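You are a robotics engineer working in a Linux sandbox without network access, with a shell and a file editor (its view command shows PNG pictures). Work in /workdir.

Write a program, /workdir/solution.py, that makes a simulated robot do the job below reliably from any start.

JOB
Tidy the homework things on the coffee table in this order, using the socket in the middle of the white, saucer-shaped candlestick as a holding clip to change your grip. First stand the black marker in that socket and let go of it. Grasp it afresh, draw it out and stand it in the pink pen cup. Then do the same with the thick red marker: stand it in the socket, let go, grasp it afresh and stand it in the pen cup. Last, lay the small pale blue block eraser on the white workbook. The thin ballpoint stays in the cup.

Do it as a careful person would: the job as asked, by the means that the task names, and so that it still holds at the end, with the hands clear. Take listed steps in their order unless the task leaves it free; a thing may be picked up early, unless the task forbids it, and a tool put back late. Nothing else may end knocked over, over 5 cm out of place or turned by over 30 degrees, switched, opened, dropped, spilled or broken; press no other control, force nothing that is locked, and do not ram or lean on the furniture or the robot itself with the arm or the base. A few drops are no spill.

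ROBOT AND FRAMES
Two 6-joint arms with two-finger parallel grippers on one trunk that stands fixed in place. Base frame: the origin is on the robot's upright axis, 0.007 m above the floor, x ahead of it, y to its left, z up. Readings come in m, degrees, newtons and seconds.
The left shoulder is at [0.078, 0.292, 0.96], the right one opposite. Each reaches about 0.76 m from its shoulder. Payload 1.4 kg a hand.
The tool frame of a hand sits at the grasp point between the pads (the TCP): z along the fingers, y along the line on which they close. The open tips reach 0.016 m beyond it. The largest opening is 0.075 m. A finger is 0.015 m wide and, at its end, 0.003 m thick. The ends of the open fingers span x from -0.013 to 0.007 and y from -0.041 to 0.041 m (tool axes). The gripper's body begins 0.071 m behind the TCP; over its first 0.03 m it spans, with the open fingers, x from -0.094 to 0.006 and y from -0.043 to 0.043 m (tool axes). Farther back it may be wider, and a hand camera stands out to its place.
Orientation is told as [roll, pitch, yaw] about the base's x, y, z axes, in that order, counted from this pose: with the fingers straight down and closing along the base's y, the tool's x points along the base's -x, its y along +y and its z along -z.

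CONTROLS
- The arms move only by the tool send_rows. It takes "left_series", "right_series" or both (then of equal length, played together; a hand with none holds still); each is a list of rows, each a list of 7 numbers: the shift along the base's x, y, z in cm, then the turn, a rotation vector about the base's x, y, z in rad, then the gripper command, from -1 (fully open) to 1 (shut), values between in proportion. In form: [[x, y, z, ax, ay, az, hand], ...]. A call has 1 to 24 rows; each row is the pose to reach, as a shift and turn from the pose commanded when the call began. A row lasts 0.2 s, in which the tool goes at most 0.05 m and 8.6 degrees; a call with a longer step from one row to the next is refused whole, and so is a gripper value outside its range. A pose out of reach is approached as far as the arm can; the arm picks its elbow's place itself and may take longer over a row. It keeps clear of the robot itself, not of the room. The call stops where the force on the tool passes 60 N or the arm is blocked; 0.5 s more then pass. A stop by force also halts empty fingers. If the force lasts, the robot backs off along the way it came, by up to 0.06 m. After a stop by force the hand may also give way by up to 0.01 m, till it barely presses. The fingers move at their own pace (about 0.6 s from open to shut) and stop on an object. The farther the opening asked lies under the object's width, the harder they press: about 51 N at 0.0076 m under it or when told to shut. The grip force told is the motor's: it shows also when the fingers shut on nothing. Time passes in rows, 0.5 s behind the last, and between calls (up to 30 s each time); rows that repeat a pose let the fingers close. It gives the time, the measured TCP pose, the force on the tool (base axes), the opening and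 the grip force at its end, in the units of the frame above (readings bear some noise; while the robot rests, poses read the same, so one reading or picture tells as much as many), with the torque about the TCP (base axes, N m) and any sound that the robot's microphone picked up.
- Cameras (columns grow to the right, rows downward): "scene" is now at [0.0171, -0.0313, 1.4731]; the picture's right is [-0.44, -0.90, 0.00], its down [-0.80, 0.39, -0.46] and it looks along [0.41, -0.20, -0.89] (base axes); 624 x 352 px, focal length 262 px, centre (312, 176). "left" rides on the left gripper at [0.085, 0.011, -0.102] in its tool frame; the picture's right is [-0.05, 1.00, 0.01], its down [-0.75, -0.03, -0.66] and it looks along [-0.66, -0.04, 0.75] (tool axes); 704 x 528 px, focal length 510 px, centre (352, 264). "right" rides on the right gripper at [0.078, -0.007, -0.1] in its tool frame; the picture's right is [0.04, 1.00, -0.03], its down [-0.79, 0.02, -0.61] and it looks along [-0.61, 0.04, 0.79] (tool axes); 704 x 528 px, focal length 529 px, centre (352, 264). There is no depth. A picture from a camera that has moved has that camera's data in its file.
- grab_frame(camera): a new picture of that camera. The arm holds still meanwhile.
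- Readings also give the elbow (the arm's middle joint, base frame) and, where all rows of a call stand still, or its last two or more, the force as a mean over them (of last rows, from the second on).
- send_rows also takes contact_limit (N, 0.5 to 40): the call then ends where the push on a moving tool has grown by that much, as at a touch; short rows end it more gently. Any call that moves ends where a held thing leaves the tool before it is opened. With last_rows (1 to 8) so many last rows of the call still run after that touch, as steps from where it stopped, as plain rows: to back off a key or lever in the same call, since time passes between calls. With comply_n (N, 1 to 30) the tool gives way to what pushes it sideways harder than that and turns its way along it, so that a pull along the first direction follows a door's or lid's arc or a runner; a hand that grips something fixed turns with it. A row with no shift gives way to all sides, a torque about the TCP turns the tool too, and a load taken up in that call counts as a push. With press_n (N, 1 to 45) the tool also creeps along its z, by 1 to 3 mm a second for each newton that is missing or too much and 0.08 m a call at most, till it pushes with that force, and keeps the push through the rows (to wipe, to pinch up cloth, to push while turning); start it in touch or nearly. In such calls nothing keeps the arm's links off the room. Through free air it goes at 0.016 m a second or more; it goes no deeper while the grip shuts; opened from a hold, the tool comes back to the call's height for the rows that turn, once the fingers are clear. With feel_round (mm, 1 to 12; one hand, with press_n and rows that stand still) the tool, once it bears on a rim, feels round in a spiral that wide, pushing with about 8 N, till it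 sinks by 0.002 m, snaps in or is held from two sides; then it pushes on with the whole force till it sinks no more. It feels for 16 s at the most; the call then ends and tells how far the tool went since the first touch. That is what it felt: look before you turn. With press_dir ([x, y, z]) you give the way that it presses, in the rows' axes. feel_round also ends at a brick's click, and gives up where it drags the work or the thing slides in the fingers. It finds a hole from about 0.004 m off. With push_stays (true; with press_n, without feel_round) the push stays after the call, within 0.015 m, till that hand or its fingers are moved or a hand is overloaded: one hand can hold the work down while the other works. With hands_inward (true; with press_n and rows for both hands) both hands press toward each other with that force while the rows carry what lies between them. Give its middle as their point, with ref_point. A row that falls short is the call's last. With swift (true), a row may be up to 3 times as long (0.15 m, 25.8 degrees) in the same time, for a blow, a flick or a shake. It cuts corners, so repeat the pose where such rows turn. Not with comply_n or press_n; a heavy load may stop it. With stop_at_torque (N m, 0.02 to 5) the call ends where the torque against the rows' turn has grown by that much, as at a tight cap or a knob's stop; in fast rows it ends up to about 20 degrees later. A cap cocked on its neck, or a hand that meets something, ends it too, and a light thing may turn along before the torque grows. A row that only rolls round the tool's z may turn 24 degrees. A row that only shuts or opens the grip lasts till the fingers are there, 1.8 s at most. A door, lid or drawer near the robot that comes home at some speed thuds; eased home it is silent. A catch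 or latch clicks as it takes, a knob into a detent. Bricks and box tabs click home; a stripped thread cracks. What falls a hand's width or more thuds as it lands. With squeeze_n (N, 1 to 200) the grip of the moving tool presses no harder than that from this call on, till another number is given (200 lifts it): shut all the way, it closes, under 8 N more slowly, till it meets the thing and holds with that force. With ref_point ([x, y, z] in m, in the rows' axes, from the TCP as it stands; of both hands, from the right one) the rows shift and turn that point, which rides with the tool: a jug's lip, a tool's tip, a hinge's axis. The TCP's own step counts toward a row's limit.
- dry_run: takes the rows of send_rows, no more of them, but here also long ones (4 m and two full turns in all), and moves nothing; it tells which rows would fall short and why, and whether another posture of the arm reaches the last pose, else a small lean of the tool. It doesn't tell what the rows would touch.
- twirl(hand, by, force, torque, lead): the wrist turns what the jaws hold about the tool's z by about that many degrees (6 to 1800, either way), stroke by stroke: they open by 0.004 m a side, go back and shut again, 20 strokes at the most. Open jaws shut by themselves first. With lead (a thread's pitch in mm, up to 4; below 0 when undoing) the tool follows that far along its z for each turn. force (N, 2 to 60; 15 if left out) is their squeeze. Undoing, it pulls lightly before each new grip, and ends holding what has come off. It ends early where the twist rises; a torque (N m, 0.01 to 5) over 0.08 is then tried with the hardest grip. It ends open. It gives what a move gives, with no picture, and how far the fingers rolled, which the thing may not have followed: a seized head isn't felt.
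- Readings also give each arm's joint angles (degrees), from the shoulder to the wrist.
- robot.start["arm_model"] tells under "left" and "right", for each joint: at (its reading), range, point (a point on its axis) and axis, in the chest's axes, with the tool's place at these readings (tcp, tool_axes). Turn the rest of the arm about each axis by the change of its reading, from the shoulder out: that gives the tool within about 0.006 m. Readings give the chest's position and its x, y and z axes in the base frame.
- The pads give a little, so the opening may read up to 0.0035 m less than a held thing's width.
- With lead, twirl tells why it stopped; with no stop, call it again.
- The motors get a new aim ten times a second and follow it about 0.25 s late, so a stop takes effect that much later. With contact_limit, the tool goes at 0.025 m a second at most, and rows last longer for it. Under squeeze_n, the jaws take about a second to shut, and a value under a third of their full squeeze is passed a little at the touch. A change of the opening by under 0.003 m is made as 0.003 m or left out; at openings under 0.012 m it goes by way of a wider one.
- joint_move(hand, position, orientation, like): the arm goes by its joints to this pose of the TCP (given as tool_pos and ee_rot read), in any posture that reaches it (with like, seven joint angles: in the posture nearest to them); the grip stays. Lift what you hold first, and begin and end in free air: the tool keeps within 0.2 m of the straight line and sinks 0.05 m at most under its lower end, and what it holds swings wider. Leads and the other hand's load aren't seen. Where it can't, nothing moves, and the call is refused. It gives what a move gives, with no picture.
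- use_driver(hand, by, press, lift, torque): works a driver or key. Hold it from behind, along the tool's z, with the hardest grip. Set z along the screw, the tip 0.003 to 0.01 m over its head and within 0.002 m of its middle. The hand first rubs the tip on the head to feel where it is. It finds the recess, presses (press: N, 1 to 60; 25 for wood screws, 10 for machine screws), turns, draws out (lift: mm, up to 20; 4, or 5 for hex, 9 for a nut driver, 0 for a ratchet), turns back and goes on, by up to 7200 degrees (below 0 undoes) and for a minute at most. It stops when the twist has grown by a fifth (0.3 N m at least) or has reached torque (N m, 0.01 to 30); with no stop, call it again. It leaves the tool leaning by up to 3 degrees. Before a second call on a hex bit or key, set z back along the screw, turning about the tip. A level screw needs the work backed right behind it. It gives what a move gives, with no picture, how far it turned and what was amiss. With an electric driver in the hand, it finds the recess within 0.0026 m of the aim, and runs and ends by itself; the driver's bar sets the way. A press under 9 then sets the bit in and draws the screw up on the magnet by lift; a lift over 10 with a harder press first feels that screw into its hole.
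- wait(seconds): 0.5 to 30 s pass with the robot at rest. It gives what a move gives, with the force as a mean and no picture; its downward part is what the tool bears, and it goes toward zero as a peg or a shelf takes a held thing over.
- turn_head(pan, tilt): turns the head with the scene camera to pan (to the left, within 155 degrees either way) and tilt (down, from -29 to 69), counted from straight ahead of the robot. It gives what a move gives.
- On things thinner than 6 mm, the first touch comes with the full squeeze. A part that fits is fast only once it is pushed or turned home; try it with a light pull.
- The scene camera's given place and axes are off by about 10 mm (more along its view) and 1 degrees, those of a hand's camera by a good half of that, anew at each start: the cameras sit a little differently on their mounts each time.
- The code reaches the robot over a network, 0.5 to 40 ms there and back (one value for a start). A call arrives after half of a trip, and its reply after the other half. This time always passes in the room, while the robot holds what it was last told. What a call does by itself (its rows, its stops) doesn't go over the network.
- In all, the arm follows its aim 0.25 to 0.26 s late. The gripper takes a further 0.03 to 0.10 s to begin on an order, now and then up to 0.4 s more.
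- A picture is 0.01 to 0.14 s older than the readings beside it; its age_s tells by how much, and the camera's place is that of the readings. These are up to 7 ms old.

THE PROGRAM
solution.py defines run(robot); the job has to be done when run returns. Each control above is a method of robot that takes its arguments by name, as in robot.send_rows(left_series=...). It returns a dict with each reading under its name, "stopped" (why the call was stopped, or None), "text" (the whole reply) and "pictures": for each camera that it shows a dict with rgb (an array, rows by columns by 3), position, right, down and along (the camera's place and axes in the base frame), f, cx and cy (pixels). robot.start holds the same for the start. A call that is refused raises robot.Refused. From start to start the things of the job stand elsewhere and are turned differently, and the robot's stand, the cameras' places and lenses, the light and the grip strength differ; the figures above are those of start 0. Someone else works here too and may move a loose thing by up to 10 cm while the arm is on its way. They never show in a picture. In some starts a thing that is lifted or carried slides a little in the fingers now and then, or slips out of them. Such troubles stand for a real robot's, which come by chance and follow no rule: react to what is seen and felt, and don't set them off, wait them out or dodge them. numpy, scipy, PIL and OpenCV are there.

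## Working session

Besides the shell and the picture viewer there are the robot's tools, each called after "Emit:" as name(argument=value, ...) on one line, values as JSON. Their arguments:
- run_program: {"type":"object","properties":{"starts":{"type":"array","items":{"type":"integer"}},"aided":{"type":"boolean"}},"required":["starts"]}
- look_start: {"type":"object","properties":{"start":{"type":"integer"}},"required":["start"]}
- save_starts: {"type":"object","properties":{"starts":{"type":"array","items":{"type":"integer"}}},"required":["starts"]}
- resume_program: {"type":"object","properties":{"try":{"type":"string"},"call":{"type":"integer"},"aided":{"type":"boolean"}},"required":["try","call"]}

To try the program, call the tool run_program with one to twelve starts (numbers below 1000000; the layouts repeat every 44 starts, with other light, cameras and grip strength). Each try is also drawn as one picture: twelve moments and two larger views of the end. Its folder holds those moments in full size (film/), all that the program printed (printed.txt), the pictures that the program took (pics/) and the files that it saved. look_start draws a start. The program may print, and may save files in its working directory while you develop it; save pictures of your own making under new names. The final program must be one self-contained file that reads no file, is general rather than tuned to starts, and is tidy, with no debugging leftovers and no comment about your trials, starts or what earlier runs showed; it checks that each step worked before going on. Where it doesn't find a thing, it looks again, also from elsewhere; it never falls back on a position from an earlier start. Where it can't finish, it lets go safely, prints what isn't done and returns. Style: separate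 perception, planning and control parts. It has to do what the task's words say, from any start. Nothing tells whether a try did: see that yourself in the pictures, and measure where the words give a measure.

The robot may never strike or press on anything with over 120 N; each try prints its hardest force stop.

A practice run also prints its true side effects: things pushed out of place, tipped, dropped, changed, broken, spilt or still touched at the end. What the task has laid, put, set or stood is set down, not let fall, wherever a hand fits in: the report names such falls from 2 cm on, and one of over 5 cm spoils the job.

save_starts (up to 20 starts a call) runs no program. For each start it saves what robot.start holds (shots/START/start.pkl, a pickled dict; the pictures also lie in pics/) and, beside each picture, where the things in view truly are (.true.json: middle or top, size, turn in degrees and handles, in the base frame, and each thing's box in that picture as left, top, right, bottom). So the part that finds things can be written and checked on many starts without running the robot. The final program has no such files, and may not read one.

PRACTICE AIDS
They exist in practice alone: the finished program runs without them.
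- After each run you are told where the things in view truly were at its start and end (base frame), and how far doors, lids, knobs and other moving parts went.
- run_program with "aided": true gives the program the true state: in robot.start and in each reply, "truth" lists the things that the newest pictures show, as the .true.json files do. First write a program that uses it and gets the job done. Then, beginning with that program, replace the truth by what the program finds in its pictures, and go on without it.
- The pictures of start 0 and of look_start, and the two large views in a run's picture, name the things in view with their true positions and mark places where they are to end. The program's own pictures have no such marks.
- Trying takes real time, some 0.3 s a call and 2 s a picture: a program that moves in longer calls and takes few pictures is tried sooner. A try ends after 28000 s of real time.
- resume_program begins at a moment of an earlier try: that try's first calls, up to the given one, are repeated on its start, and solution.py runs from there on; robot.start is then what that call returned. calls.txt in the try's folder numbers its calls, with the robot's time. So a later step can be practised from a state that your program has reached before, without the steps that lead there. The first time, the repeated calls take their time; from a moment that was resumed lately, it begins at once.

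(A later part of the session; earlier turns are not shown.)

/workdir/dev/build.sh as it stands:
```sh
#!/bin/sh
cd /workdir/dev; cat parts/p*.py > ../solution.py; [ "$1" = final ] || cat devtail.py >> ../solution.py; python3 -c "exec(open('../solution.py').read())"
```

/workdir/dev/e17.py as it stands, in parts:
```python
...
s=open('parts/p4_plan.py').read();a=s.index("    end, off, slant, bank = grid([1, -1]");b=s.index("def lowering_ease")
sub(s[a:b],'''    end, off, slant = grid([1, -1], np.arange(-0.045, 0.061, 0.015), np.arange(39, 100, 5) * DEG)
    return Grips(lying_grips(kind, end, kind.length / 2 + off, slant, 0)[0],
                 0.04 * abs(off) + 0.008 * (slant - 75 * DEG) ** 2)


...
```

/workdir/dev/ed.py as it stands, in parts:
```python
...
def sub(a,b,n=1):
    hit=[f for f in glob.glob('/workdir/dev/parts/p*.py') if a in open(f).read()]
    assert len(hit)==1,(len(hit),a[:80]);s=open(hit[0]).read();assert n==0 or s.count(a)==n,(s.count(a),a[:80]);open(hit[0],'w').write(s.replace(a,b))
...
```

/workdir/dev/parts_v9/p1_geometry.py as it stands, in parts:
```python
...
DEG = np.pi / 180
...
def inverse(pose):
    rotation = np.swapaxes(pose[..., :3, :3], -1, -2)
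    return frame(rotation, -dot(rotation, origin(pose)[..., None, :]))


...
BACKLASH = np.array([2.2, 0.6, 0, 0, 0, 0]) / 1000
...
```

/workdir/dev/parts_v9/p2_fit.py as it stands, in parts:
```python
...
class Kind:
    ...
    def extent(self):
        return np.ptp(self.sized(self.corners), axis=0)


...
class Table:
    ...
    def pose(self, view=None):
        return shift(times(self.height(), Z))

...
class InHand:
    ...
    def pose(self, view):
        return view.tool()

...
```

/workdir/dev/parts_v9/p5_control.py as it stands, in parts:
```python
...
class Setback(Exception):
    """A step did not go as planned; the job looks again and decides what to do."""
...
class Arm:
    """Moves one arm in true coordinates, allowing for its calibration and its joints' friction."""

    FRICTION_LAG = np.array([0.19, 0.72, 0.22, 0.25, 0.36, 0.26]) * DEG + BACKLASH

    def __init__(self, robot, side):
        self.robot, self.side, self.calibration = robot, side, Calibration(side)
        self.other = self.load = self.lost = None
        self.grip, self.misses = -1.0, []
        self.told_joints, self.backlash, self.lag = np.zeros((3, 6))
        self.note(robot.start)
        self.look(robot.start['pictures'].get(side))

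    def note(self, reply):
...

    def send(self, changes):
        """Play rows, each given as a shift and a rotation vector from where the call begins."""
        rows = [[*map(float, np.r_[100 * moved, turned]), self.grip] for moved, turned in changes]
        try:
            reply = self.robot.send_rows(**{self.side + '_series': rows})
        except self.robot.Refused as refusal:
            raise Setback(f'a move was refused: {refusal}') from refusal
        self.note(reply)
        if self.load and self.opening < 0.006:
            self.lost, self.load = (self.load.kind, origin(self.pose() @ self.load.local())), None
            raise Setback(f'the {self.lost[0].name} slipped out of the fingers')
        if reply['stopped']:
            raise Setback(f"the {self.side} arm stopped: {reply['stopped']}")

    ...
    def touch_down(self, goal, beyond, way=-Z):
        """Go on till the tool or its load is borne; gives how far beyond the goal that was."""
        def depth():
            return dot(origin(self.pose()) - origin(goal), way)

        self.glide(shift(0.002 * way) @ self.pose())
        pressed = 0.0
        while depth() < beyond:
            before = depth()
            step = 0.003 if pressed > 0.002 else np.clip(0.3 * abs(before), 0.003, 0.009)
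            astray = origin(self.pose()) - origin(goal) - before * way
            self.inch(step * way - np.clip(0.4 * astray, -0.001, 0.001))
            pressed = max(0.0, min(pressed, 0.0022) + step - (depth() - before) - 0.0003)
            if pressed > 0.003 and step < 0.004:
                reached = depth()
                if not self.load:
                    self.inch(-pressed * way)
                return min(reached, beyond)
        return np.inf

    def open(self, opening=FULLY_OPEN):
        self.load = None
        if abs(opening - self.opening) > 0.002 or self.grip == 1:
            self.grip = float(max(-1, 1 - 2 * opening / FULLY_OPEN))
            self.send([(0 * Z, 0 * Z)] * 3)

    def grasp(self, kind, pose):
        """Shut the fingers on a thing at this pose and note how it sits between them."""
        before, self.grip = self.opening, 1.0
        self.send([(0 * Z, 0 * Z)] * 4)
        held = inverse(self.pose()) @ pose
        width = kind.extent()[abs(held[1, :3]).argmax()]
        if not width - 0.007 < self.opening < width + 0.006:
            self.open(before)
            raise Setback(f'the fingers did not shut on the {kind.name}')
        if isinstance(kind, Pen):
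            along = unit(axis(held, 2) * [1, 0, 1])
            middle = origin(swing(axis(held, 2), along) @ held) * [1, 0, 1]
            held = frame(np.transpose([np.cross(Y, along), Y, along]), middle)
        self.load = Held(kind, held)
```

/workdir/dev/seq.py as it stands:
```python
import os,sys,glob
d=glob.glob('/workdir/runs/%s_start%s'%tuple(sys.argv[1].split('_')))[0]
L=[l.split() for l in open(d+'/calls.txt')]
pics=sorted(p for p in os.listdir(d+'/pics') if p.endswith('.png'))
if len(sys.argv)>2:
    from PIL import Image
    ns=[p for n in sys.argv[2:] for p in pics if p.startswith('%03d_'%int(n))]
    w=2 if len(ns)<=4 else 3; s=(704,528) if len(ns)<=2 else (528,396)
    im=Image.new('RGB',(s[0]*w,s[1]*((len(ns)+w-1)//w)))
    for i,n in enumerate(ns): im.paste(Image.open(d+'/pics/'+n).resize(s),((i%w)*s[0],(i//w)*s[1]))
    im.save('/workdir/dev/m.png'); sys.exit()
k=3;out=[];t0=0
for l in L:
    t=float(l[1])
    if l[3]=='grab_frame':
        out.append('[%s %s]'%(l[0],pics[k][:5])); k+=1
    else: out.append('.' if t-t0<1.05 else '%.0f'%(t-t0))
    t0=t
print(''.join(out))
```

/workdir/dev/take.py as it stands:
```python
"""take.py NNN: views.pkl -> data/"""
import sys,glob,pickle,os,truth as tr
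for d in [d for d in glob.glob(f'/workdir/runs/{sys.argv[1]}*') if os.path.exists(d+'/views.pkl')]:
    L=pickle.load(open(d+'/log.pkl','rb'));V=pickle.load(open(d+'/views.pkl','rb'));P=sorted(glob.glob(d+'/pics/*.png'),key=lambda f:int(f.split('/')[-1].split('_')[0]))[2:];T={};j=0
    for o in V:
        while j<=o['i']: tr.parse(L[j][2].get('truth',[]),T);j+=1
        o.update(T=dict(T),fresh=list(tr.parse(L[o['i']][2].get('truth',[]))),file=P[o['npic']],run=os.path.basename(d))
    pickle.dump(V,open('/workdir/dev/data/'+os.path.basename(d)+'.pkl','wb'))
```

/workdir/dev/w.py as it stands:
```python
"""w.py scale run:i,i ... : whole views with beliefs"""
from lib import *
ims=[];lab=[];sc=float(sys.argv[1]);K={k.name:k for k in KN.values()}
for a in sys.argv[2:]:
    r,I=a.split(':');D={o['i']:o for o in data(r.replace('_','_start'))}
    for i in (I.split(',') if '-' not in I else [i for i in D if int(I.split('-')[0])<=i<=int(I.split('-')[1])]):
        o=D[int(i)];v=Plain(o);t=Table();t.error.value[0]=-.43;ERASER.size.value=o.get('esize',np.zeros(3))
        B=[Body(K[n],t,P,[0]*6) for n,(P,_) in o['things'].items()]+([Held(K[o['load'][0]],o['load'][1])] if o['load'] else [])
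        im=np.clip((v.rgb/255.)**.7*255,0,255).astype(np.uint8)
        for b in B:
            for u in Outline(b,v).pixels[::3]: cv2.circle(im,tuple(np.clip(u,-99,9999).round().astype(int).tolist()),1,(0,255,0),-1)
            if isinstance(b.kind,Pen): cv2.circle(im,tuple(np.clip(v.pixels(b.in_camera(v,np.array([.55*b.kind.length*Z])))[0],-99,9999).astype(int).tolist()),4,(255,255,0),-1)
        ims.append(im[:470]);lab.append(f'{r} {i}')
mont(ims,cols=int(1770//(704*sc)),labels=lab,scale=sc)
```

View /workdir/dev/m.png

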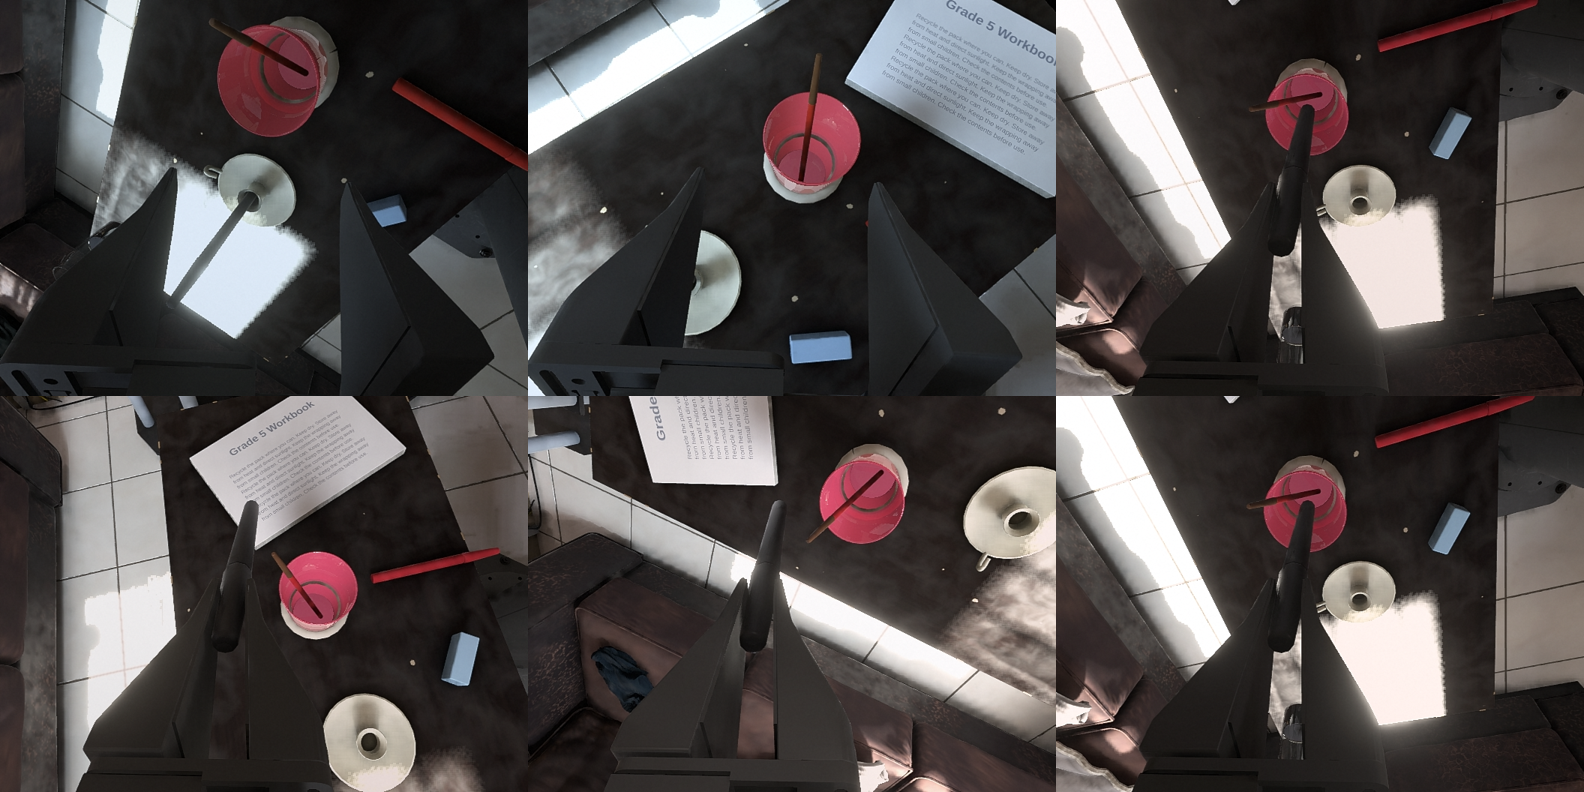

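```bash
cd /workdir/runs && cat 02[02347]_*/printed.txt | cut -c1-90 | sort | uniq -c | sort -rn; ls -d 02[02347]_* | wc -l; cd ../dev; export OMP_NUM_THREADS=1; python3 take.py 025 >/dev/null; grep -n "black\|!!" ../runs/025_start2060/trace.txt | cut -c1-140 | sed -n 1,90p
```

```text
      6 Trying again: the black marker is not seen where it was.
      5 Trying again: the black marker did not go into the socket.
      4 Trying again: the fingers did not get down beside the eraser.
      3 Trying again: the red marker is not seen where it was.
      3 Trying again: the eraser is not seen where it was.
      3 Trying again: the candlestick is not seen where it was.
      2 Trying again: the workbook is not seen where it was.
      2 Trying again: the left arm was held up on its way.
      2 Trying again: the fingers did not shut on the red marker.
      2 Trying again: the fingers did not shut on the black marker.
      2 Trying again: the black marker slipped out of the fingers.
      2 Trying again: the black marker did not go down to the bottom of the cup.
      1 Trying again: the right arm stopped: stopped in row 1 (right hand): the force on the tool 
      1 Trying again: the red marker did not go down to the bottom of the cup.
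      1 Trying again: the left arm has no clear way.
      1 Trying again: the black marker is not to be found.
      1 The hands are not drawn back, as the right arm was held up on its way.
      1 Not done, as the fingers did not get down beside the eraser: lay the eraser on the workboo
52
38: 29  advance_marker(black marker) !! the black marker slipped out of the fingers
39: 29   locate(black marker)
40: 29    find(black marker) -> True
41: 31     check(black marker [0.31 0.12 0.43] 0.2000) -> inf
42: 31      detect_pen(black marker [0.31 0.12 0.43] 0.2000) -> black marker:0.64
43: 33     check(black marker) -> 0.0021
44: 33      detect_pen(black marker [0.32 0.1  0.44] 0.1200) -> black marker:0.72
47: 33   plan_pick(black marker) -> 0.0118 left
48: 35   track_pen(black marker) -> True
50: 46   track_pen(black marker) -> True
51: 46   grasp(left black marker)
52: 48   deliver(left candlestick) !! the black marker slipped out of the fingers
53: 48 INJECT black marker row 5
54: 51  advance_marker(black marker) -> False
55: 51   locate(black marker)
56: 51    find(black marker) -> True
57: 53     check(black marker [0.3  0.13 0.43] 0.2000) -> inf
58: 53      detect_pen(black marker [0.3  0.13 0.43] 0.2000) -> black marker:0.55
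59: 55     check(black marker) -> 0.0020
60: 55      detect_pen(black marker [ 0.37 -0.02  0.44] 0.1200) -> black marker:0.55
61: 55   plan_pick(black marker) -> 0.0110 left
62: 57   track_pen(black marker) -> True
64: 68   track_pen(black marker) -> True
65: 68   grasp(left black marker)
68: 73    measure_held(black marker:0.00) -> black marker:0.69
70: 75    measure_held(black marker:0.00) -> black marker:0.61
72: 77    measure_held(black marker:0.00) -> black marker:0.56
74: 79    measure_held(black marker:0.00) -> black marker:0.57
76: 82    measure_held(black marker:0.00) -> black marker:0.58
78: 85    measure_held(black marker:0.00) -> black marker:0.59
81:104  advance_marker(black marker) !! the black marker slipped out of the fingers
82:104   locate(black marker) -> candlestick
83:104    find_standing(black marker candlestick) -> True
88:108     detect_standing(black marker candlestick) -> black marker:0.55
98:114   plan_regrasp(black marker) -> 0.0119 left
101:116   track_pen(black marker) -> False
102:120   grasp(left black marker)
103:125   deliver(left pen cup) !! the black marker slipped out of the fingers
104:125 INJECT black marker row 6
105:128  advance_marker(black marker) !! the black marker is not to be found
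106:128   locate(black marker) !! the black marker is not to be found
107:128    find(black marker) -> False
108:130     check(black marker [0.48 0.24 0.43] 0.2000) -> inf
109:130      detect_pen(black marker [0.48 0.24 0.43] 0.2000) -> black marker:0.52
110:133     check(black marker) -> nan
111:133      detect_pen(black marker [0.53 0.22 0.44] 0.1200) -> None
114:133     glance(black marker)
115:135     check(black marker [0.33 0.03 0.43] 0.2000) -> nan
116:135      detect_pen(black marker [0.33 0.03 0.43] 0.2000) -> None
117:137     check(black marker [0.27 0.2  0.43] 0.2000) -> inf
118:137      detect_pen(black marker [0.27 0.2  0.43] 0.2000) -> black marker:0.50
119:139     check(black marker) -> nan
120:139      detect_pen(black marker [0.3  0.16 0.44] 0.1200) -> None
123:141     check(black marker [ 0.52 -0.03  0.43] 0.2000) -> nan
124:141      detect_pen(black marker [ 0.52 -0.03  0.43] 0.2000) -> None
125:143     check(black marker [0.37 0.36 0.43] 0.2000) -> nan
126:143      detect_pen(black marker [0.37 0.36 0.43] 0.2000) -> None
127:145     check(black marker [0.69 0.14 0.43] 0.2000) -> nan
128:145      detect_pen(black marker [0.69 0.14 0.43] 0.2000) -> None
129:147     check(black marker [0.62 0.34 0.43] 0.2000) -> nan
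130:147      detect_pen(black marker [0.62 0.34 0.43] 0.2000) -> None
131:147    find_standing(black marker candlestick) -> False
136:151     detect_standing(black marker candlestick) -> None
139:154     detect_standing(black marker candlestick) -> None
142:156     detect_standing(black marker candlestick) -> None
143:156    find_standing(black marker pen cup) -> False
148:160     detect_standing(black marker pen cup) -> None
152:162     detect_standing(black marker pen cup) -> None
156:164     detect_standing(black marker pen cup) -> None
158:164  advance_marker(black marker) !! the black marker is not to be found
159:164   locate(black marker) !! the black marker is not to be found
160:164    find(black marker) -> False
161:166     check(black marker [0.3  0.16 0.43] 0.2000) -> inf
162:166      detect_pen(black marker [0.3  0.16 0.43] 0.2000) -> black marker:0.54
163:169     check(black marker) -> nan
164:169      detect_pen(black marker [0.25 0.06 0.44] 0.1200) -> None
167:169     glance(black marker)
168:171     check(black marker [0.34 0.03 0.43] 0.2000) -> nan
169:171      detect_pen(black marker [0.34 0.03 0.43] 0.2000) -> None
170:173     check(black marker [0.28 0.2  0.43] 0.2000) -> nan
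171:173      detect_pen(black marker [0.28 0.2  0.43] 0.2000) -> None
172:175     check(black marker [ 0.52 -0.03  0.43] 0.2000) -> nan
173:175      detect_pen(black marker [ 0.52 -0.03  0.43] 0.2000) -> None
174:177     check(black marker [0.38 0.36 0.43] 0.2000) -> nan
175:177      detect_pen(black marker [0.38 0.36 0.43] 0.2000) -> None
176:179     check(black marker [0.69 0.14 0.43] 0.2000) -> nan
177:179      detect_pen(black marker [0.69 0.14 0.43] 0.2000) -> None
178:181     check(black marker [0.62 0.34 0.43] 0.2000) -> nan
179:181      detect_pen(black marker [0.62 0.34 0.43] 0.2000) -> None
180:181    find_standing(black marker candlestick) -> False
```

```bash
cd /workdir/dev; export OMP_NUM_THREADS=1; python3 w.py 0.7 025_2060:130,133,137,139,149,151 ; python3 ev.py 025_2060 125 135 | head -20; grep -n "detect_pen(black" ../runs/025_start2060/trace.txt | grep -v None | cut -c1-120 | tail -12
```

```text
125 INJECT black row 6; 128 advance_marker(black) !! the black is not to be found; 128 find(black)>False; 
42: 31      detect_pen(black marker [0.31 0.12 0.43] 0.2000) -> black marker:0.64
44: 33      detect_pen(black marker [0.32 0.1  0.44] 0.1200) -> black marker:0.72
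58: 53      detect_pen(black marker [0.3  0.13 0.43] 0.2000) -> black marker:0.55
60: 55      detect_pen(black marker [ 0.37 -0.02  0.44] 0.1200) -> black marker:0.55
109:130      detect_pen(black marker [0.48 0.24 0.43] 0.2000) -> black marker:0.52
118:137      detect_pen(black marker [0.27 0.2  0.43] 0.2000) -> black marker:0.50
162:166      detect_pen(black marker [0.3  0.16 0.43] 0.2000) -> black marker:0.54
224:212      detect_pen(black marker [0.62 0.34 0.43] 0.2000) -> black marker:0.48
258:232      detect_pen(black marker [0.54 0.22 0.43] 0.2000) -> black marker:0.50
260:234      detect_pen(black marker [0.54 0.22 0.44] 0.1200) -> black marker:0.63
272:265      detect_pen(black marker [0.35 0.04 0.44] 0.1200) -> black marker:0.74
```

View /workdir/dev/m.png

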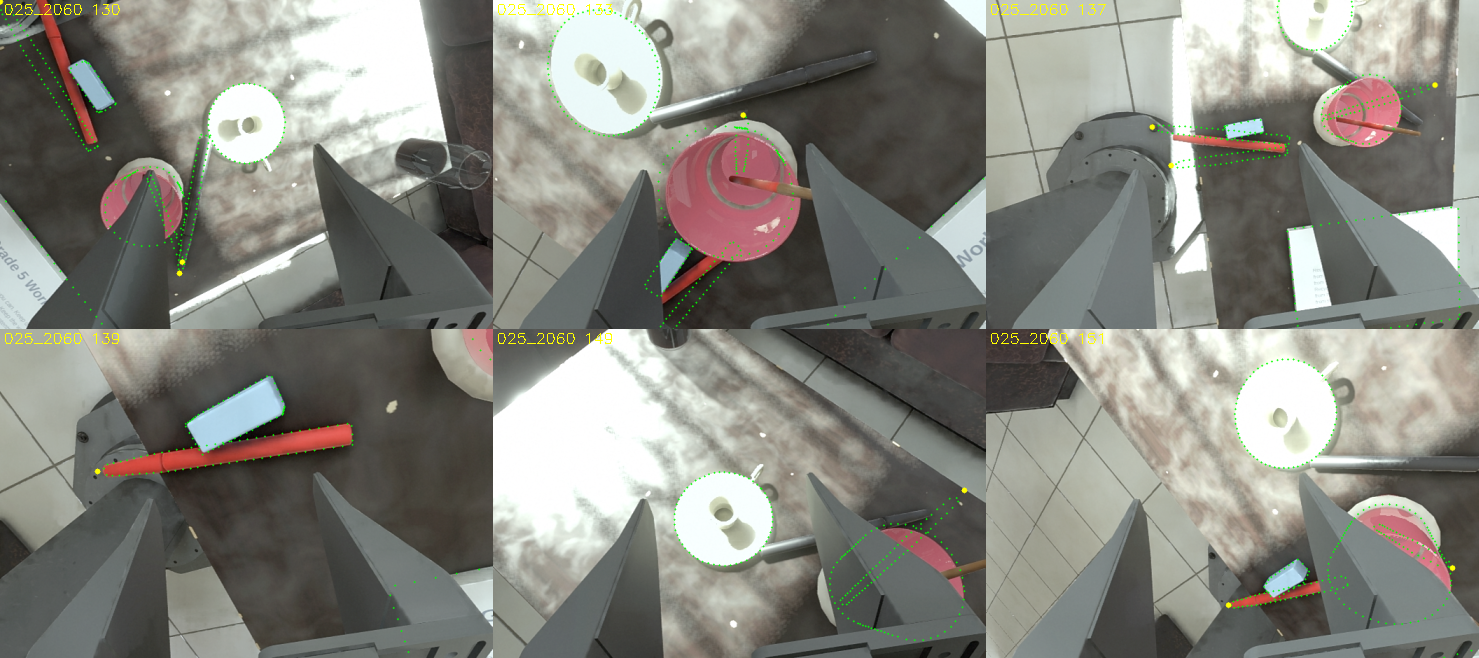

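```bash
cd /workdir && cat > solution.py <<'E'
def run(robot):
    def show(n, s): print(n, s['t'], s['stopped'], *[s['right_' + k] for k in ('tool_pos', 'contact_force', 'gripper_width', 'grip_force')])
    for n in (15, 200):
        show(n, robot.send_rows(right_series=[[0, 0, 0, 0, 0, 0, 1]] * 3, squeeze_n=n))
    show('up', robot.send_rows(right_series=[[0, 0, z, 0, 0, 0, 1] for z in (1, 2, 3, 4, 5, 5)]))
E
```

```text
(no output)
```

Emit:
resume_program(try="027_start3117", call=276, aided=true)

```text
start 3117: the program ran to its end; ended at 464 s after 3 calls; force stops 0; side effects: stand eraser is still touched; picture: runs/030_start3117/film.png
truly, at the start (base frame, m): marker middle [0.379, -0.081, 0.462], turned -97.0 degrees; white candlestick top [0.568, 0.178, 0.46], turned -7.0 degrees; marker middle [0.383, -0.011, 0.462], turned -97.0 degrees; eraser middle [0.394, 0.125, 0.468], turned 43.0 degrees; workbook middle [0.524, -0.245, 0.462], turned 173.0 degrees; ballpoint pen middle [0.555, -0.009, 0.541], turned 99.0 degrees; pen cup middle [0.574, -0.005, 0.517], turned 99.0 degrees; enamel candlestick middle [0.58, 0.177, 0.472], turned -7.0 degrees; coffee table middle [0.559, 0.038, 0.231], turned -98.0 degrees
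truly, at the end (base frame, m): marker middle [0.571, 0.021, 0.562], turned 14.0 degrees; white candlestick top [0.569, 0.178, 0.46], turned -7.0 degrees; pen cup top [0.574, -0.005, 0.459], turned 99.0 degrees; marker middle [0.557, 0.014, 0.55], turned 24.0 degrees; eraser middle [0.385, 0.114, 0.505], turned 43.0 degrees; workbook middle [0.524, -0.245, 0.462], turned 173.0 degrees; enamel candlestick middle [0.581, 0.176, 0.472], turned -7.0 degrees; coffee table middle [0.559, 0.038, 0.231], turned -98.0 degrees; pen cup middle [0.574, -0.005, 0.517], turned 99.0 degrees
15 461.6 None [0.3899, 0.1326, 0.4879] [-3.3, -3.4, 5.3] 0.0208 14.0
200 462.8 None [0.3903, 0.1328, 0.4878] [1.2, 1.5, 0.0] 0.0195 59.0
up 464.5 None [0.3809, 0.122, 0.5226] [3.3, 3.3, -4.6] 0.0195 58.6
```

```bash
cd /workdir/dev && cat ed.py && cat > e28.py <<'E'
from ed import *
sub('p5_control', '''    def send(self, changes):''', '''    def send(self, changes, **options):''')
sub('p5_control', '''self.robot.send_rows(**{self.side + '_series': rows})''', '''self.robot.send_rows(**{self.side + '_series': rows}, **options)''')
sub('p5_control', '''        """Shut the fingers on a thing at this pose and note how it sits between them."""
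        before, self.grip = self.opening, 1.0
        self.send([(0 * Z, 0 * Z)] * 4)
        held = inverse(self.pose()) @ pose
        width = kind.extent()[abs(held[1, :3]).argmax()]
        if not width - 0.007 < self.opening < width + 0.006:
            self.open(before)
            raise Setback(f'the fingers did not shut on the {kind.name}')
''', '''        """Shut the fingers on a thing at this pose, gently at first, and note how it sits between them."""
        before, self.grip = self.opening, 1.0
        try:
            for squeeze in (self.GENTLE_SQUEEZE, self.FULL_SQUEEZE):
                self.send([(0 * Z, 0 * Z)] * 3, squeeze_n=squeeze)
            held = inverse(self.pose()) @ pose
            width = kind.extent()[abs(held[1, :3]).argmax()]
            if not width - 0.007 < self.opening < width + 0.006:
                raise Setback(f'the fingers did not shut on the {kind.name}')
        except Setback:
            self.open(before)
            raise
''')
sub('p5_control', '''* DEG + BACKLASH
''', '''* DEG + BACKLASH
    GENTLE_SQUEEZE, FULL_SQUEEZE = 15, 200  # newtons
''')
E
grep -l "bottom of the cup" ../runs/02[0-5]_*/printed.txt; head -12 e27.py
```

```text
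import glob
def sub(a,b,n=1):
    hit=[f for f in glob.glob('/workdir/dev/parts/p*.py') if a in open(f).read()]
    assert len(hit)==1,(len(hit),a[:80]);s=open(hit[0]).read();assert n==0 or s.count(a)==n,(s.count(a),a[:80]);open(hit[0],'w').write(s.replace(a,b))
def redef(head,new):
    """replace the def/class that starts with this line"""
    hit=[f for f in glob.glob('/workdir/dev/parts/p*.py') if '\n'+head in open(f).read()];assert len(hit)==1,(hit,head)
    L=open(hit[0]).read().split('\n');I=[i for i,l in enumerate(L) if l.startswith(head)];assert len(I)==1,head;i=I[0];ind=len(head)-len(head.lstrip());j=i+1
    while j<len(L) and (not L[j].strip() or len(L[j])-len(L[j].lstrip())>ind): j+=1
    k=j
    while not L[k-1].strip(): k-=1
    open(hit[0],'w').write('\n'.join(L[:i]+(new.strip('\n').split('\n')+L[k:] if new.strip() else L[j:])))
../runs/023_start943/printed.txt
../runs/024_start1185/printed.txt
from ed import *
sub('''            insertion.views.append(arm.look())
        self.scout.go(arm, insertion.above(0.1))
        seen = insertion.look(0.016)
        arm.descend_to(insertion.above(0.065, 0.008 * insertion.outward(0)))
        self.expect(insertion.look(0.003 if seen else 0.016) or seen, CANDLESTICK)
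''','''            insertion.look(0.016)
        self.scout.go(arm, insertion.above(0.1))
        insertion.look(0.008)
        arm.descend_to(insertion.above(0.065, 0.008 * insertion.outward(0)))
        insertion.look(0.003)
        self.expect(insertion.socket_seen, CANDLESTICK)
```

```bash
cd /workdir/dev && sed -i "s/sub('p5_control', /sub(/" e28.py && python3 e28.py && ./build.sh final && python3 lint.py | tail -1; grep -n -B1 -A4 "deliver(.*cup" ../runs/024_start1185/trace.txt | cut -c1-120; grep -n touch_down ../runs/024_start1185/trace.txt
```

```text
2288 lines; >110: 13 max 117
93-119   grasp(left black marker)
94:124   deliver(left pen cup)
95-126    measure_held(black marker:0.00) -> black marker:0.47
96-127    check(pen cup) -> 0.0026
97-127     detect(pen cup [0.62 0.04 0.45] 0.0500) -> pen cup:0.79
98-129    touch_down(left 0.0250 [ 0.06 -0.   -1.  ]) -> -0.0009
--
148-223   grasp(left red marker)
149:228   deliver(left pen cup)
150-230    measure_held(red marker:0.00) -> red marker:0.59
151-231    check(pen cup) -> 0.0020
152-231     detect(pen cup [0.62 0.04 0.45] 0.0500) -> pen cup:0.76
153-233    touch_down(left 0.0250 [-0. -0. -1.]) -> -0.0296
62: 60   touch_down(left 0.0080) -> -0.0020
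72: 85    touch_down(left 0.0120 [-0. -0. -1.]) -> inf
73: 92    touch_down(left 0.0220 [-0. -0. -1.]) -> 0.0022
98:129    touch_down(left 0.0250 [ 0.06 -0.   -1.  ]) -> -0.0009
116:164   touch_down(left 0.0080) -> -0.0019
126:188    touch_down(left 0.0120 [-0. -0. -1.]) -> inf
127:196    touch_down(left 0.0220 [-0. -0. -1.]) -> 0.0015
153:233    touch_down(left 0.0250 [-0. -0. -1.]) -> -0.0296
167:261    touch_down(left 0.0250 [ 0.06  0.   -1.  ]) -> 0.0004
189:310   touch_down(right -0.0010) -> inf
194:318    touch_down(right) -> -0.0011
```

```bash
cd /workdir && cat > solution.py <<'E'
def run(robot):
    def show(n, s): print(n, s['t'], s['stopped'], *[s['left_' + k] for k in ('tool_pos', 'contact_force', 'joint angles')])
    show(0, robot.start)
    robot.grab_frame(camera='left'); robot.grab_frame(camera='scene')
    for n in range(4):
        show(n, robot.send_rows(left_series=[[0, 0, -0.15, 0, 0, 0, 1], [0, 0, -0.3, 0, 0, 0, 1]]))
E
sed -n 160,171p runs/027_start3107/calls.txt
```

```text
160 318.0 s send_rows
161 318.0 s grab_frame
162 319.8 s send_rows
163 320.9 s send_rows
164 322.0 s send_rows
165 322.9 s send_rows
166 323.8 s send_rows
167 324.8 s send_rows
168 325.7 s send_rows
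169 327.6 s send_rows
170 330.5 s send_rows
171 330.5 s grab_frame
```

Emit:
resume_program(try="027_start3107", call=168, aided=true)

```text
start 3107: the program ran to its end; ended at 329 s after 6 calls; force stops 0; side effects: cup pen3 is still touched; picture: runs/031_start3107/film.png
truly, at the start (base frame, m): marker middle [0.267, -0.175, 0.448], turned -92.0 degrees; white candlestick top [0.431, 0.1, 0.446], turned -2.0 degrees; marker middle [0.264, -0.105, 0.448], turned -92.0 degrees; eraser middle [0.285, 0.03, 0.455], turned 145.0 degrees; workbook middle [0.41, -0.352, 0.448], turned -159.0 degrees; ballpoint pen middle [0.468, -0.092, 0.527], turned -132.0 degrees; pen cup middle [0.452, -0.08, 0.503], turned -131.0 degrees; enamel candlestick middle [0.443, 0.1, 0.458], turned -2.0 degrees; coffee table middle [0.435, -0.04, 0.216], turned -93.0 degrees
truly, at the end (base frame, m): marker middle [0.441, -0.098, 0.646], turned -52.0 degrees; white candlestick top [0.431, 0.1, 0.446], turned -1.0 degrees; pen cup top [0.452, -0.08, 0.445], turned -131.0 degrees; marker middle [0.264, -0.105, 0.448], turned -92.0 degrees; eraser middle [0.285, 0.03, 0.455], turned 145.0 degrees; workbook middle [0.41, -0.352, 0.448], turned -159.0 degrees; ballpoint pen middle [0.468, -0.092, 0.527], turned -132.0 degrees; pen cup middle [0.452, -0.08, 0.503], turned -131.0 degrees; enamel candlestick middle [0.443, 0.1, 0.458], turned -1.0 degrees; coffee table middle [0.435, -0.04, 0.216], turned -93.0 degrees
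0 325.7 None [0.44, -0.1099, 0.7506] [-0.5, 0.4, 1.5] [41.5, 72.2, 0.0, 44.5, 58.3, 84.6, 115.1]
0 326.6 None [0.4394, -0.1091, 0.7462] [-6.5, 5.4, 2.6] [41.5, 72.6, 0.0, 44.8, 57.8, 84.6, 115.1]
1 327.5 None [0.4393, -0.1089, 0.7422] [-2.9, 2.6, 2.2] [41.5, 73.0, 0.0, 44.9, 57.5, 84.6, 115.1]
2 328.4 None [0.439, -0.1096, 0.7398] [-1.4, 1.9, 1.6] [41.5, 73.3, 0.0, 44.9, 57.1, 84.6, 115.1]
3 329.4 None [0.4386, -0.109, 0.7353] [-5.1, 3.8, 2.7] [41.5, 73.8, 0.0, 44.8, 56.9, 84.6, 115.1]
```

```bash
cd /workdir/dev && cat > e29.py <<'E'
from ed import *
sub('''        pressed = 0.0
        while depth() < beyond:''', '''        pressed, touches = 0.0, 0
        while depth() < beyond:''')
sub('''            if pressed > 0.003 and step < 0.004:
''', '''            touches = touches + 1 if pressed > 0.003 and step < 0.004 else 0
            if touches >= (2 if before < -0.02 else 1):  # so early, a joint may merely have stuck
''')
E
python3 e29.py && ./build.sh final && python3 lint.py | tail -1; cp -r parts parts_v10; md5sum ../solution.py
```

```text
2289 lines; >110: 13 max 117
9ec49e480adb0468171b1209b9853e93  ../solution.py
```

Emit:
run_program(starts=[3212,3217,3222,3227,3233,3238,3243,3248])

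```text
start 3212: the program ran to its end; ended at 548 s after 309 calls; force stops 0; side effects: none; picture: runs/032_start3212/film.png
truly, at the start (base frame, m): marker middle [0.348, -0.032, 0.421], turned -89.0 degrees; white candlestick top [0.485, 0.196, 0.419], turned 1.0 degrees; marker middle [0.345, -0.057, 0.421], turned -89.0 degrees; eraser middle [0.364, 0.125, 0.427], turned -179.0 degrees; workbook middle [0.501, -0.282, 0.421], turned -35.0 degrees; ballpoint pen middle [0.497, 0.015, 0.5], turned 113.0 degrees; pen cup middle [0.515, 0.023, 0.476], turned 114.0 degrees; enamel candlestick middle [0.498, 0.197, 0.431], turned 1.0 degrees; coffee table middle [0.496, 0.056, 0.204], turned -91.0 degrees; glass middle [0.65, 0.425, 0.479], turned -89.0 degrees
truly, at the end (base frame, m): marker middle [0.492, 0.043, 0.524], turned 175.0 degrees; white candlestick top [0.487, 0.193, 0.419], turned 1.0 degrees; marker middle [0.522, 0.014, 0.51], turned 30.0 degrees; eraser middle [0.502, -0.283, 0.441], turned 136.0 degrees; workbook middle [0.501, -0.282, 0.421], turned -35.0 degrees

start 3217: the program ran to its end; ended at 572 s after 337 calls; force stops 0; side effects: none; picture: runs/032_start3217/film.png
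truly, at the start (base frame, m): marker middle [0.325, 0.062, 0.429], turned -88.0 degrees; white candlestick top [0.457, 0.294, 0.427], turned 2.0 degrees; marker middle [0.323, 0.038, 0.429], turned -88.0 degrees; eraser middle [0.354, 0.241, 0.434], turned -16.0 degrees; workbook middle [0.49, -0.188, 0.428], turned -149.0 degrees; ballpoint pen middle [0.503, 0.137, 0.508], turned -88.0 degrees; pen cup middle [0.484, 0.135, 0.484], turned -88.0 degrees; enamel candlestick middle [0.469, 0.294, 0.439], turned 2.0 degrees; glass middle [0.617, 0.527, 0.486], turned -88.0 degrees; coffee table middle [0.471, 0.154, 0.211], turned -89.0 degrees
truly, at the end (base frame, m): marker middle [0.48, 0.124, 0.533], turned -170.0 degrees; white candlestick top [0.46, 0.294, 0.427], turned 2.0 degrees; marker middle [0.481, 0.146, 0.518], turned 179.0 degrees; eraser middle [0.489, -0.189, 0.448], turned 40.0 degrees; workbook middle [0.49, -0.188, 0.428], turned -149.0 degrees

start 3222: the program ran to its end; ended at 593 s after 341 calls; force stops 0; side effects: none; picture: runs/032_start3222/film.png
truly, at the start (base frame, m): marker middle [0.419, -0.103, 0.45], turned -97.0 degrees; white candlestick top [0.59, 0.109, 0.448], turned -7.0 degrees; marker middle [0.41, -0.079, 0.45], turned -97.0 degrees; eraser middle [0.398, 0.092, 0.455], turned 129.0 degrees; workbook middle [0.566, -0.342, 0.45], turned -177.0 degrees; ballpoint pen middle [0.587, -0.087, 0.529], turned 107.0 degrees; pen cup middle [0.606, -0.08, 0.505], turned 108.0 degrees; enamel candlestick middle [0.603, 0.108, 0.46], turned -7.0 degrees; coffee table middle [0.582, -0.031, 0.225], turned -98.0 degrees
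truly, at the end (base frame, m): marker middle [0.592, -0.067, 0.554], turned -48.0 degrees; white candlestick top [0.579, 0.11, 0.448], turned -8.0 degrees; eraser middle [0.57, -0.342, 0.469], turned 73.0 degrees; workbook middle [0.566, -0.342, 0.45], turned -177.0 degrees
Trying again: the red marker did not go down to the bottom of the cup.

start 3227: the program ran to its end; ended at 517 s after 324 calls; force stops 0; side effects: none; picture: runs/032_start3227/film.png
truly, at the start (base frame, m): marker middle [0.317, 0.121, 0.432], turned -95.0 degrees; white candlestick top [0.475, 0.333, 0.43], turned -5.0 degrees; marker middle [0.311, 0.096, 0.432], turned -95.0 degrees; eraser middle [0.315, 0.303, 0.438], turned 179.0 degrees; workbook middle [0.532, -0.05, 0.431], turned -89.0 degrees; ballpoint pen middle [0.502, 0.171, 0.511], turned -95.0 degrees; pen cup middle [0.482, 0.172, 0.487], turned -95.0 degrees; enamel candlestick middle [0.487, 0.332, 0.442], turned -5.0 degrees; coffee table middle [0.472, 0.193, 0.216], turned -96.0 degrees; glass middle [0.661, 0.541, 0.489], turned -95.0 degrees
truly, at the end (base frame, m): marker middle [0.482, 0.162, 0.536], turned -12.0 degrees; white candlestick top [0.475, 0.333, 0.43], turned -5.0 degrees; marker middle [0.482, 0.183, 0.521], turned 106.0 degrees; eraser middle [0.539, -0.049, 0.452], turned 122.0 degrees; workbook middle [0.532, -0.05, 0.431], turned -89.0 degrees

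start 3233: the program ran to its end; ended at 618 s after 367 calls; force stops 0; side effects: none; picture: runs/032_start3233/film.png
truly, at the start (base frame, m): marker middle [0.269, 0.027, 0.419], turned -96.0 degrees; white candlestick top [0.433, 0.235, 0.416], turned -6.0 degrees; marker middle [0.263, 0.002, 0.419], turned -96.0 degrees; eraser middle [0.309, 0.122, 0.425], turned -30.0 degrees; workbook middle [0.383, -0.23, 0.418], turned 80.0 degrees; ballpoint pen middle [0.455, 0.073, 0.498], turned -97.0 degrees; pen cup middle [0.436, 0.074, 0.474], turned -96.0 degrees; enamel candlestick middle [0.446, 0.234, 0.428], turned -6.0 degrees; coffee table middle [0.426, 0.095, 0.202], turned -98.0 degrees; glass middle [0.625, 0.439, 0.476], turned -96.0 degrees
truly, at the end (base frame, m): marker middle [0.413, 0.068, 0.516], turned 123.0 degrees; white candlestick top [0.431, 0.235, 0.416], turned -8.0 degrees; marker middle [0.436, 0.062, 0.508], turned 39.0 degrees; eraser middle [0.384, -0.231, 0.439], turned -150.0 degrees; workbook middle [0.383, -0.23, 0.418], turned 80.0 degrees

start 3238: the program ran to its end; ended at 584 s after 327 calls; force stops 0; side effects: none; picture: runs/032_start3238/film.png
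truly, at the start (base frame, m): marker middle [0.378, -0.056, 0.421], turned -93.0 degrees; white candlestick top [0.53, 0.162, 0.419], turned -3.0 degrees; marker middle [0.373, -0.08, 0.421], turned -93.0 degrees; eraser middle [0.333, 0.033, 0.428], turned 154.0 degrees; workbook middle [0.595, -0.336, 0.421], turned -95.0 degrees; enamel candlestick middle [0.543, 0.161, 0.431], turned -3.0 degrees; pen cup middle [0.561, -0.018, 0.477], turned 77.0 degrees; coffee table middle [0.531, 0.022, 0.204], turned -95.0 degrees
truly, at the end (base frame, m): marker middle [0.54, -0.005, 0.519], turned -57.0 degrees; white candlestick top [0.531, 0.161, 0.419], turned -3.0 degrees; pen cup top [0.561, -0.018, 0.418], turned 77.0 degrees; marker middle [0.557, -0.031, 0.51], turned -55.0 degrees; eraser middle [0.598, -0.339, 0.442], turned 95.0 degrees; workbook middle [0.595, -0.336, 0.421], turned -95.0 degrees
Trying again: the eraser is not seen where it was.

start 3243: the program ran to its end; ended at 594 s after 341 calls; force stops 0; side effects: none; picture: runs/032_start3243/film.png
truly, at the start (base frame, m): marker middle [0.357, -0.104, 0.435], turned -92.0 degrees; white candlestick top [0.511, 0.12, 0.433], turned -2.0 degrees; marker middle [0.346, -0.081, 0.435], turned -92.0 degrees; eraser middle [0.411, 0.057, 0.441], turned -69.0 degrees; workbook middle [0.513, -0.368, 0.435], turned 157.0 degrees; ballpoint pen middle [0.536, -0.059, 0.514], turned -121.0 degrees; pen cup middle [0.519, -0.05, 0.49], turned -120.0 degrees; enamel candlestick middle [0.523, 0.12, 0.445], turned -2.0 degrees; coffee table middle [0.513, -0.02, 0.211], turned -94.0 degrees; glass middle [0.694, 0.351, 0.493], turned -92.0 degrees
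truly, at the end (base frame, m): marker middle [0.499, -0.034, 0.534], turned -9.0 degrees; white candlestick top [0.509, 0.12, 0.433], turned -3.0 degrees; marker middle [0.526, -0.039, 0.524], turned 105.0 degrees; eraser middle [0.513, -0.37, 0.455], turned -134.0 degrees; workbook middle [0.513, -0.368, 0.435], turned 157.0 degrees

start 3248: the program ran to its end; ended at 536 s after 331 calls; force stops 0; side effects: none; picture: runs/032_start3248/film.png
truly, at the start (base frame, m): marker middle [0.323, 0.104, 0.44], turned -87.0 degrees; white candlestick top [0.455, 0.343, 0.437], turned 3.0 degrees; marker middle [0.31, 0.126, 0.44], turned -87.0 degrees; eraser middle [0.332, 0.169, 0.445], turned 97.0 degrees; workbook middle [0.554, -0.105, 0.439], turned 4.0 degrees; ballpoint pen middle [0.504, 0.186, 0.519], turned -87.0 degrees; pen cup middle [0.485, 0.185, 0.495], turned -87.0 degrees; enamel candlestick middle [0.468, 0.344, 0.45], turned 3.0 degrees; coffee table middle [0.472, 0.204, 0.213], turned -88.0 degrees; glass middle [0.616, 0.593, 0.497], turned -87.0 degrees
truly, at the end (base frame, m): marker middle [0.483, 0.173, 0.544], turned 49.0 degrees; white candlestick top [0.456, 0.343, 0.437], turned 4.0 degrees; marker middle [0.486, 0.198, 0.529], turned 64.0 degrees; eraser middle [0.554, -0.108, 0.459], turned -29.0 degrees; workbook middle [0.554, -0.105, 0.439], turned 4.0 degrees
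```

```bash
cd /workdir/dev && python3 seq.py 032_3222
```

```text
541[4 006_s]6[6 009_l]5[8 011_l]5[10 014_l]54[13 018_l]4[15 021_l]3[17 023_l]5[19 026_l]3[21 028_l]645[25 034_r]4[27 036_r]3[29 039_r]55[32 043_r]4[34 046_r]3[36 048_r]7[38 051_r]4[40 053_r]3[42 056_r]4[44 058_r]72[47 062_r]5[49 065_r]853[53 071_l]21111....[63 082_l]21261[69 089_l]2[71 091_l]3[73 093_l]3[75 096_l]41[78 099_l]51[81 103_l]511.......1....2222[101 125_l]4[103 128_l]3[105 130_l]2[107 132_l]3[109 134_l]62[112 138_l]11113111123[124 151_l][125 152_s]211.1.................12152[153 182_l]2[155 184_l]4[157 186_l]3[159 188_l]7.[162 192_l]11111.....[173 203_l]31262[179 210_l]2[181 212_l]3[183 214_l]3[185 216_l]31[188 220_l]41[191 223_l]511......1......2223[212 245_l]3[214 248_l]4[216 250_l]2[218 252_l]63[221 255_l]7[223 258_l]12113111124[235 270_l][236 271_s]111.....1.........46[257 293_l]2[259 295_l]64[262 298_l]81[265 302_l][266 303_s]211..........1...1..12214[292 330_l]64[295 333_l]834[299 338_r]462[303 342_l]6.53[308 348_r]21111...3125[321 361_s]21........1215.[337 377_r]3[339 379_r]51
```

View /workdir/runs/032_start3222/film.png

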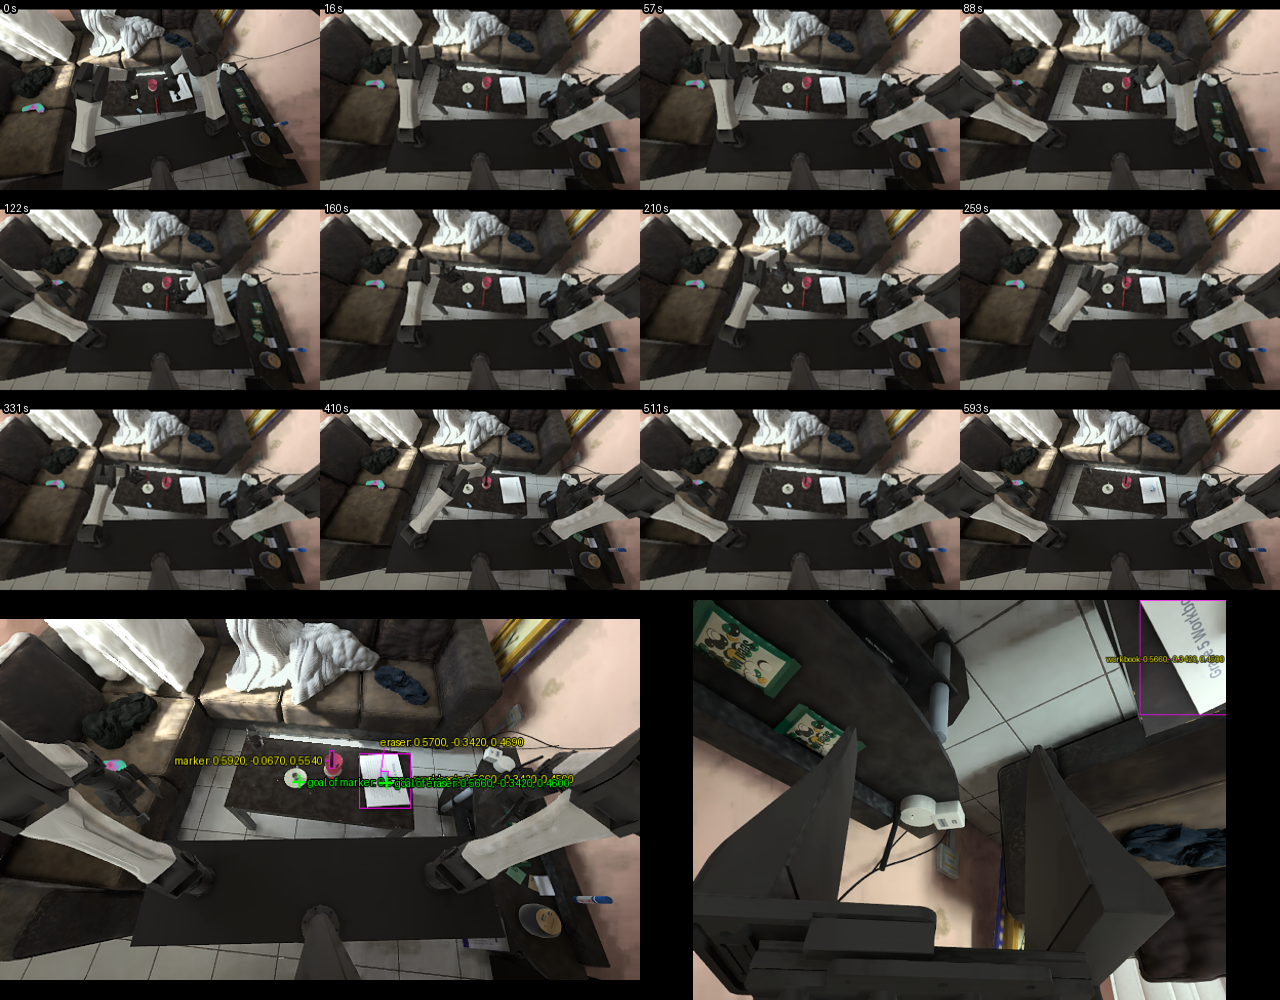

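```bash
cd /workdir/dev && python3 seq.py 032_3222 128 184 248 293 330 333
```

```text
(no output)
```

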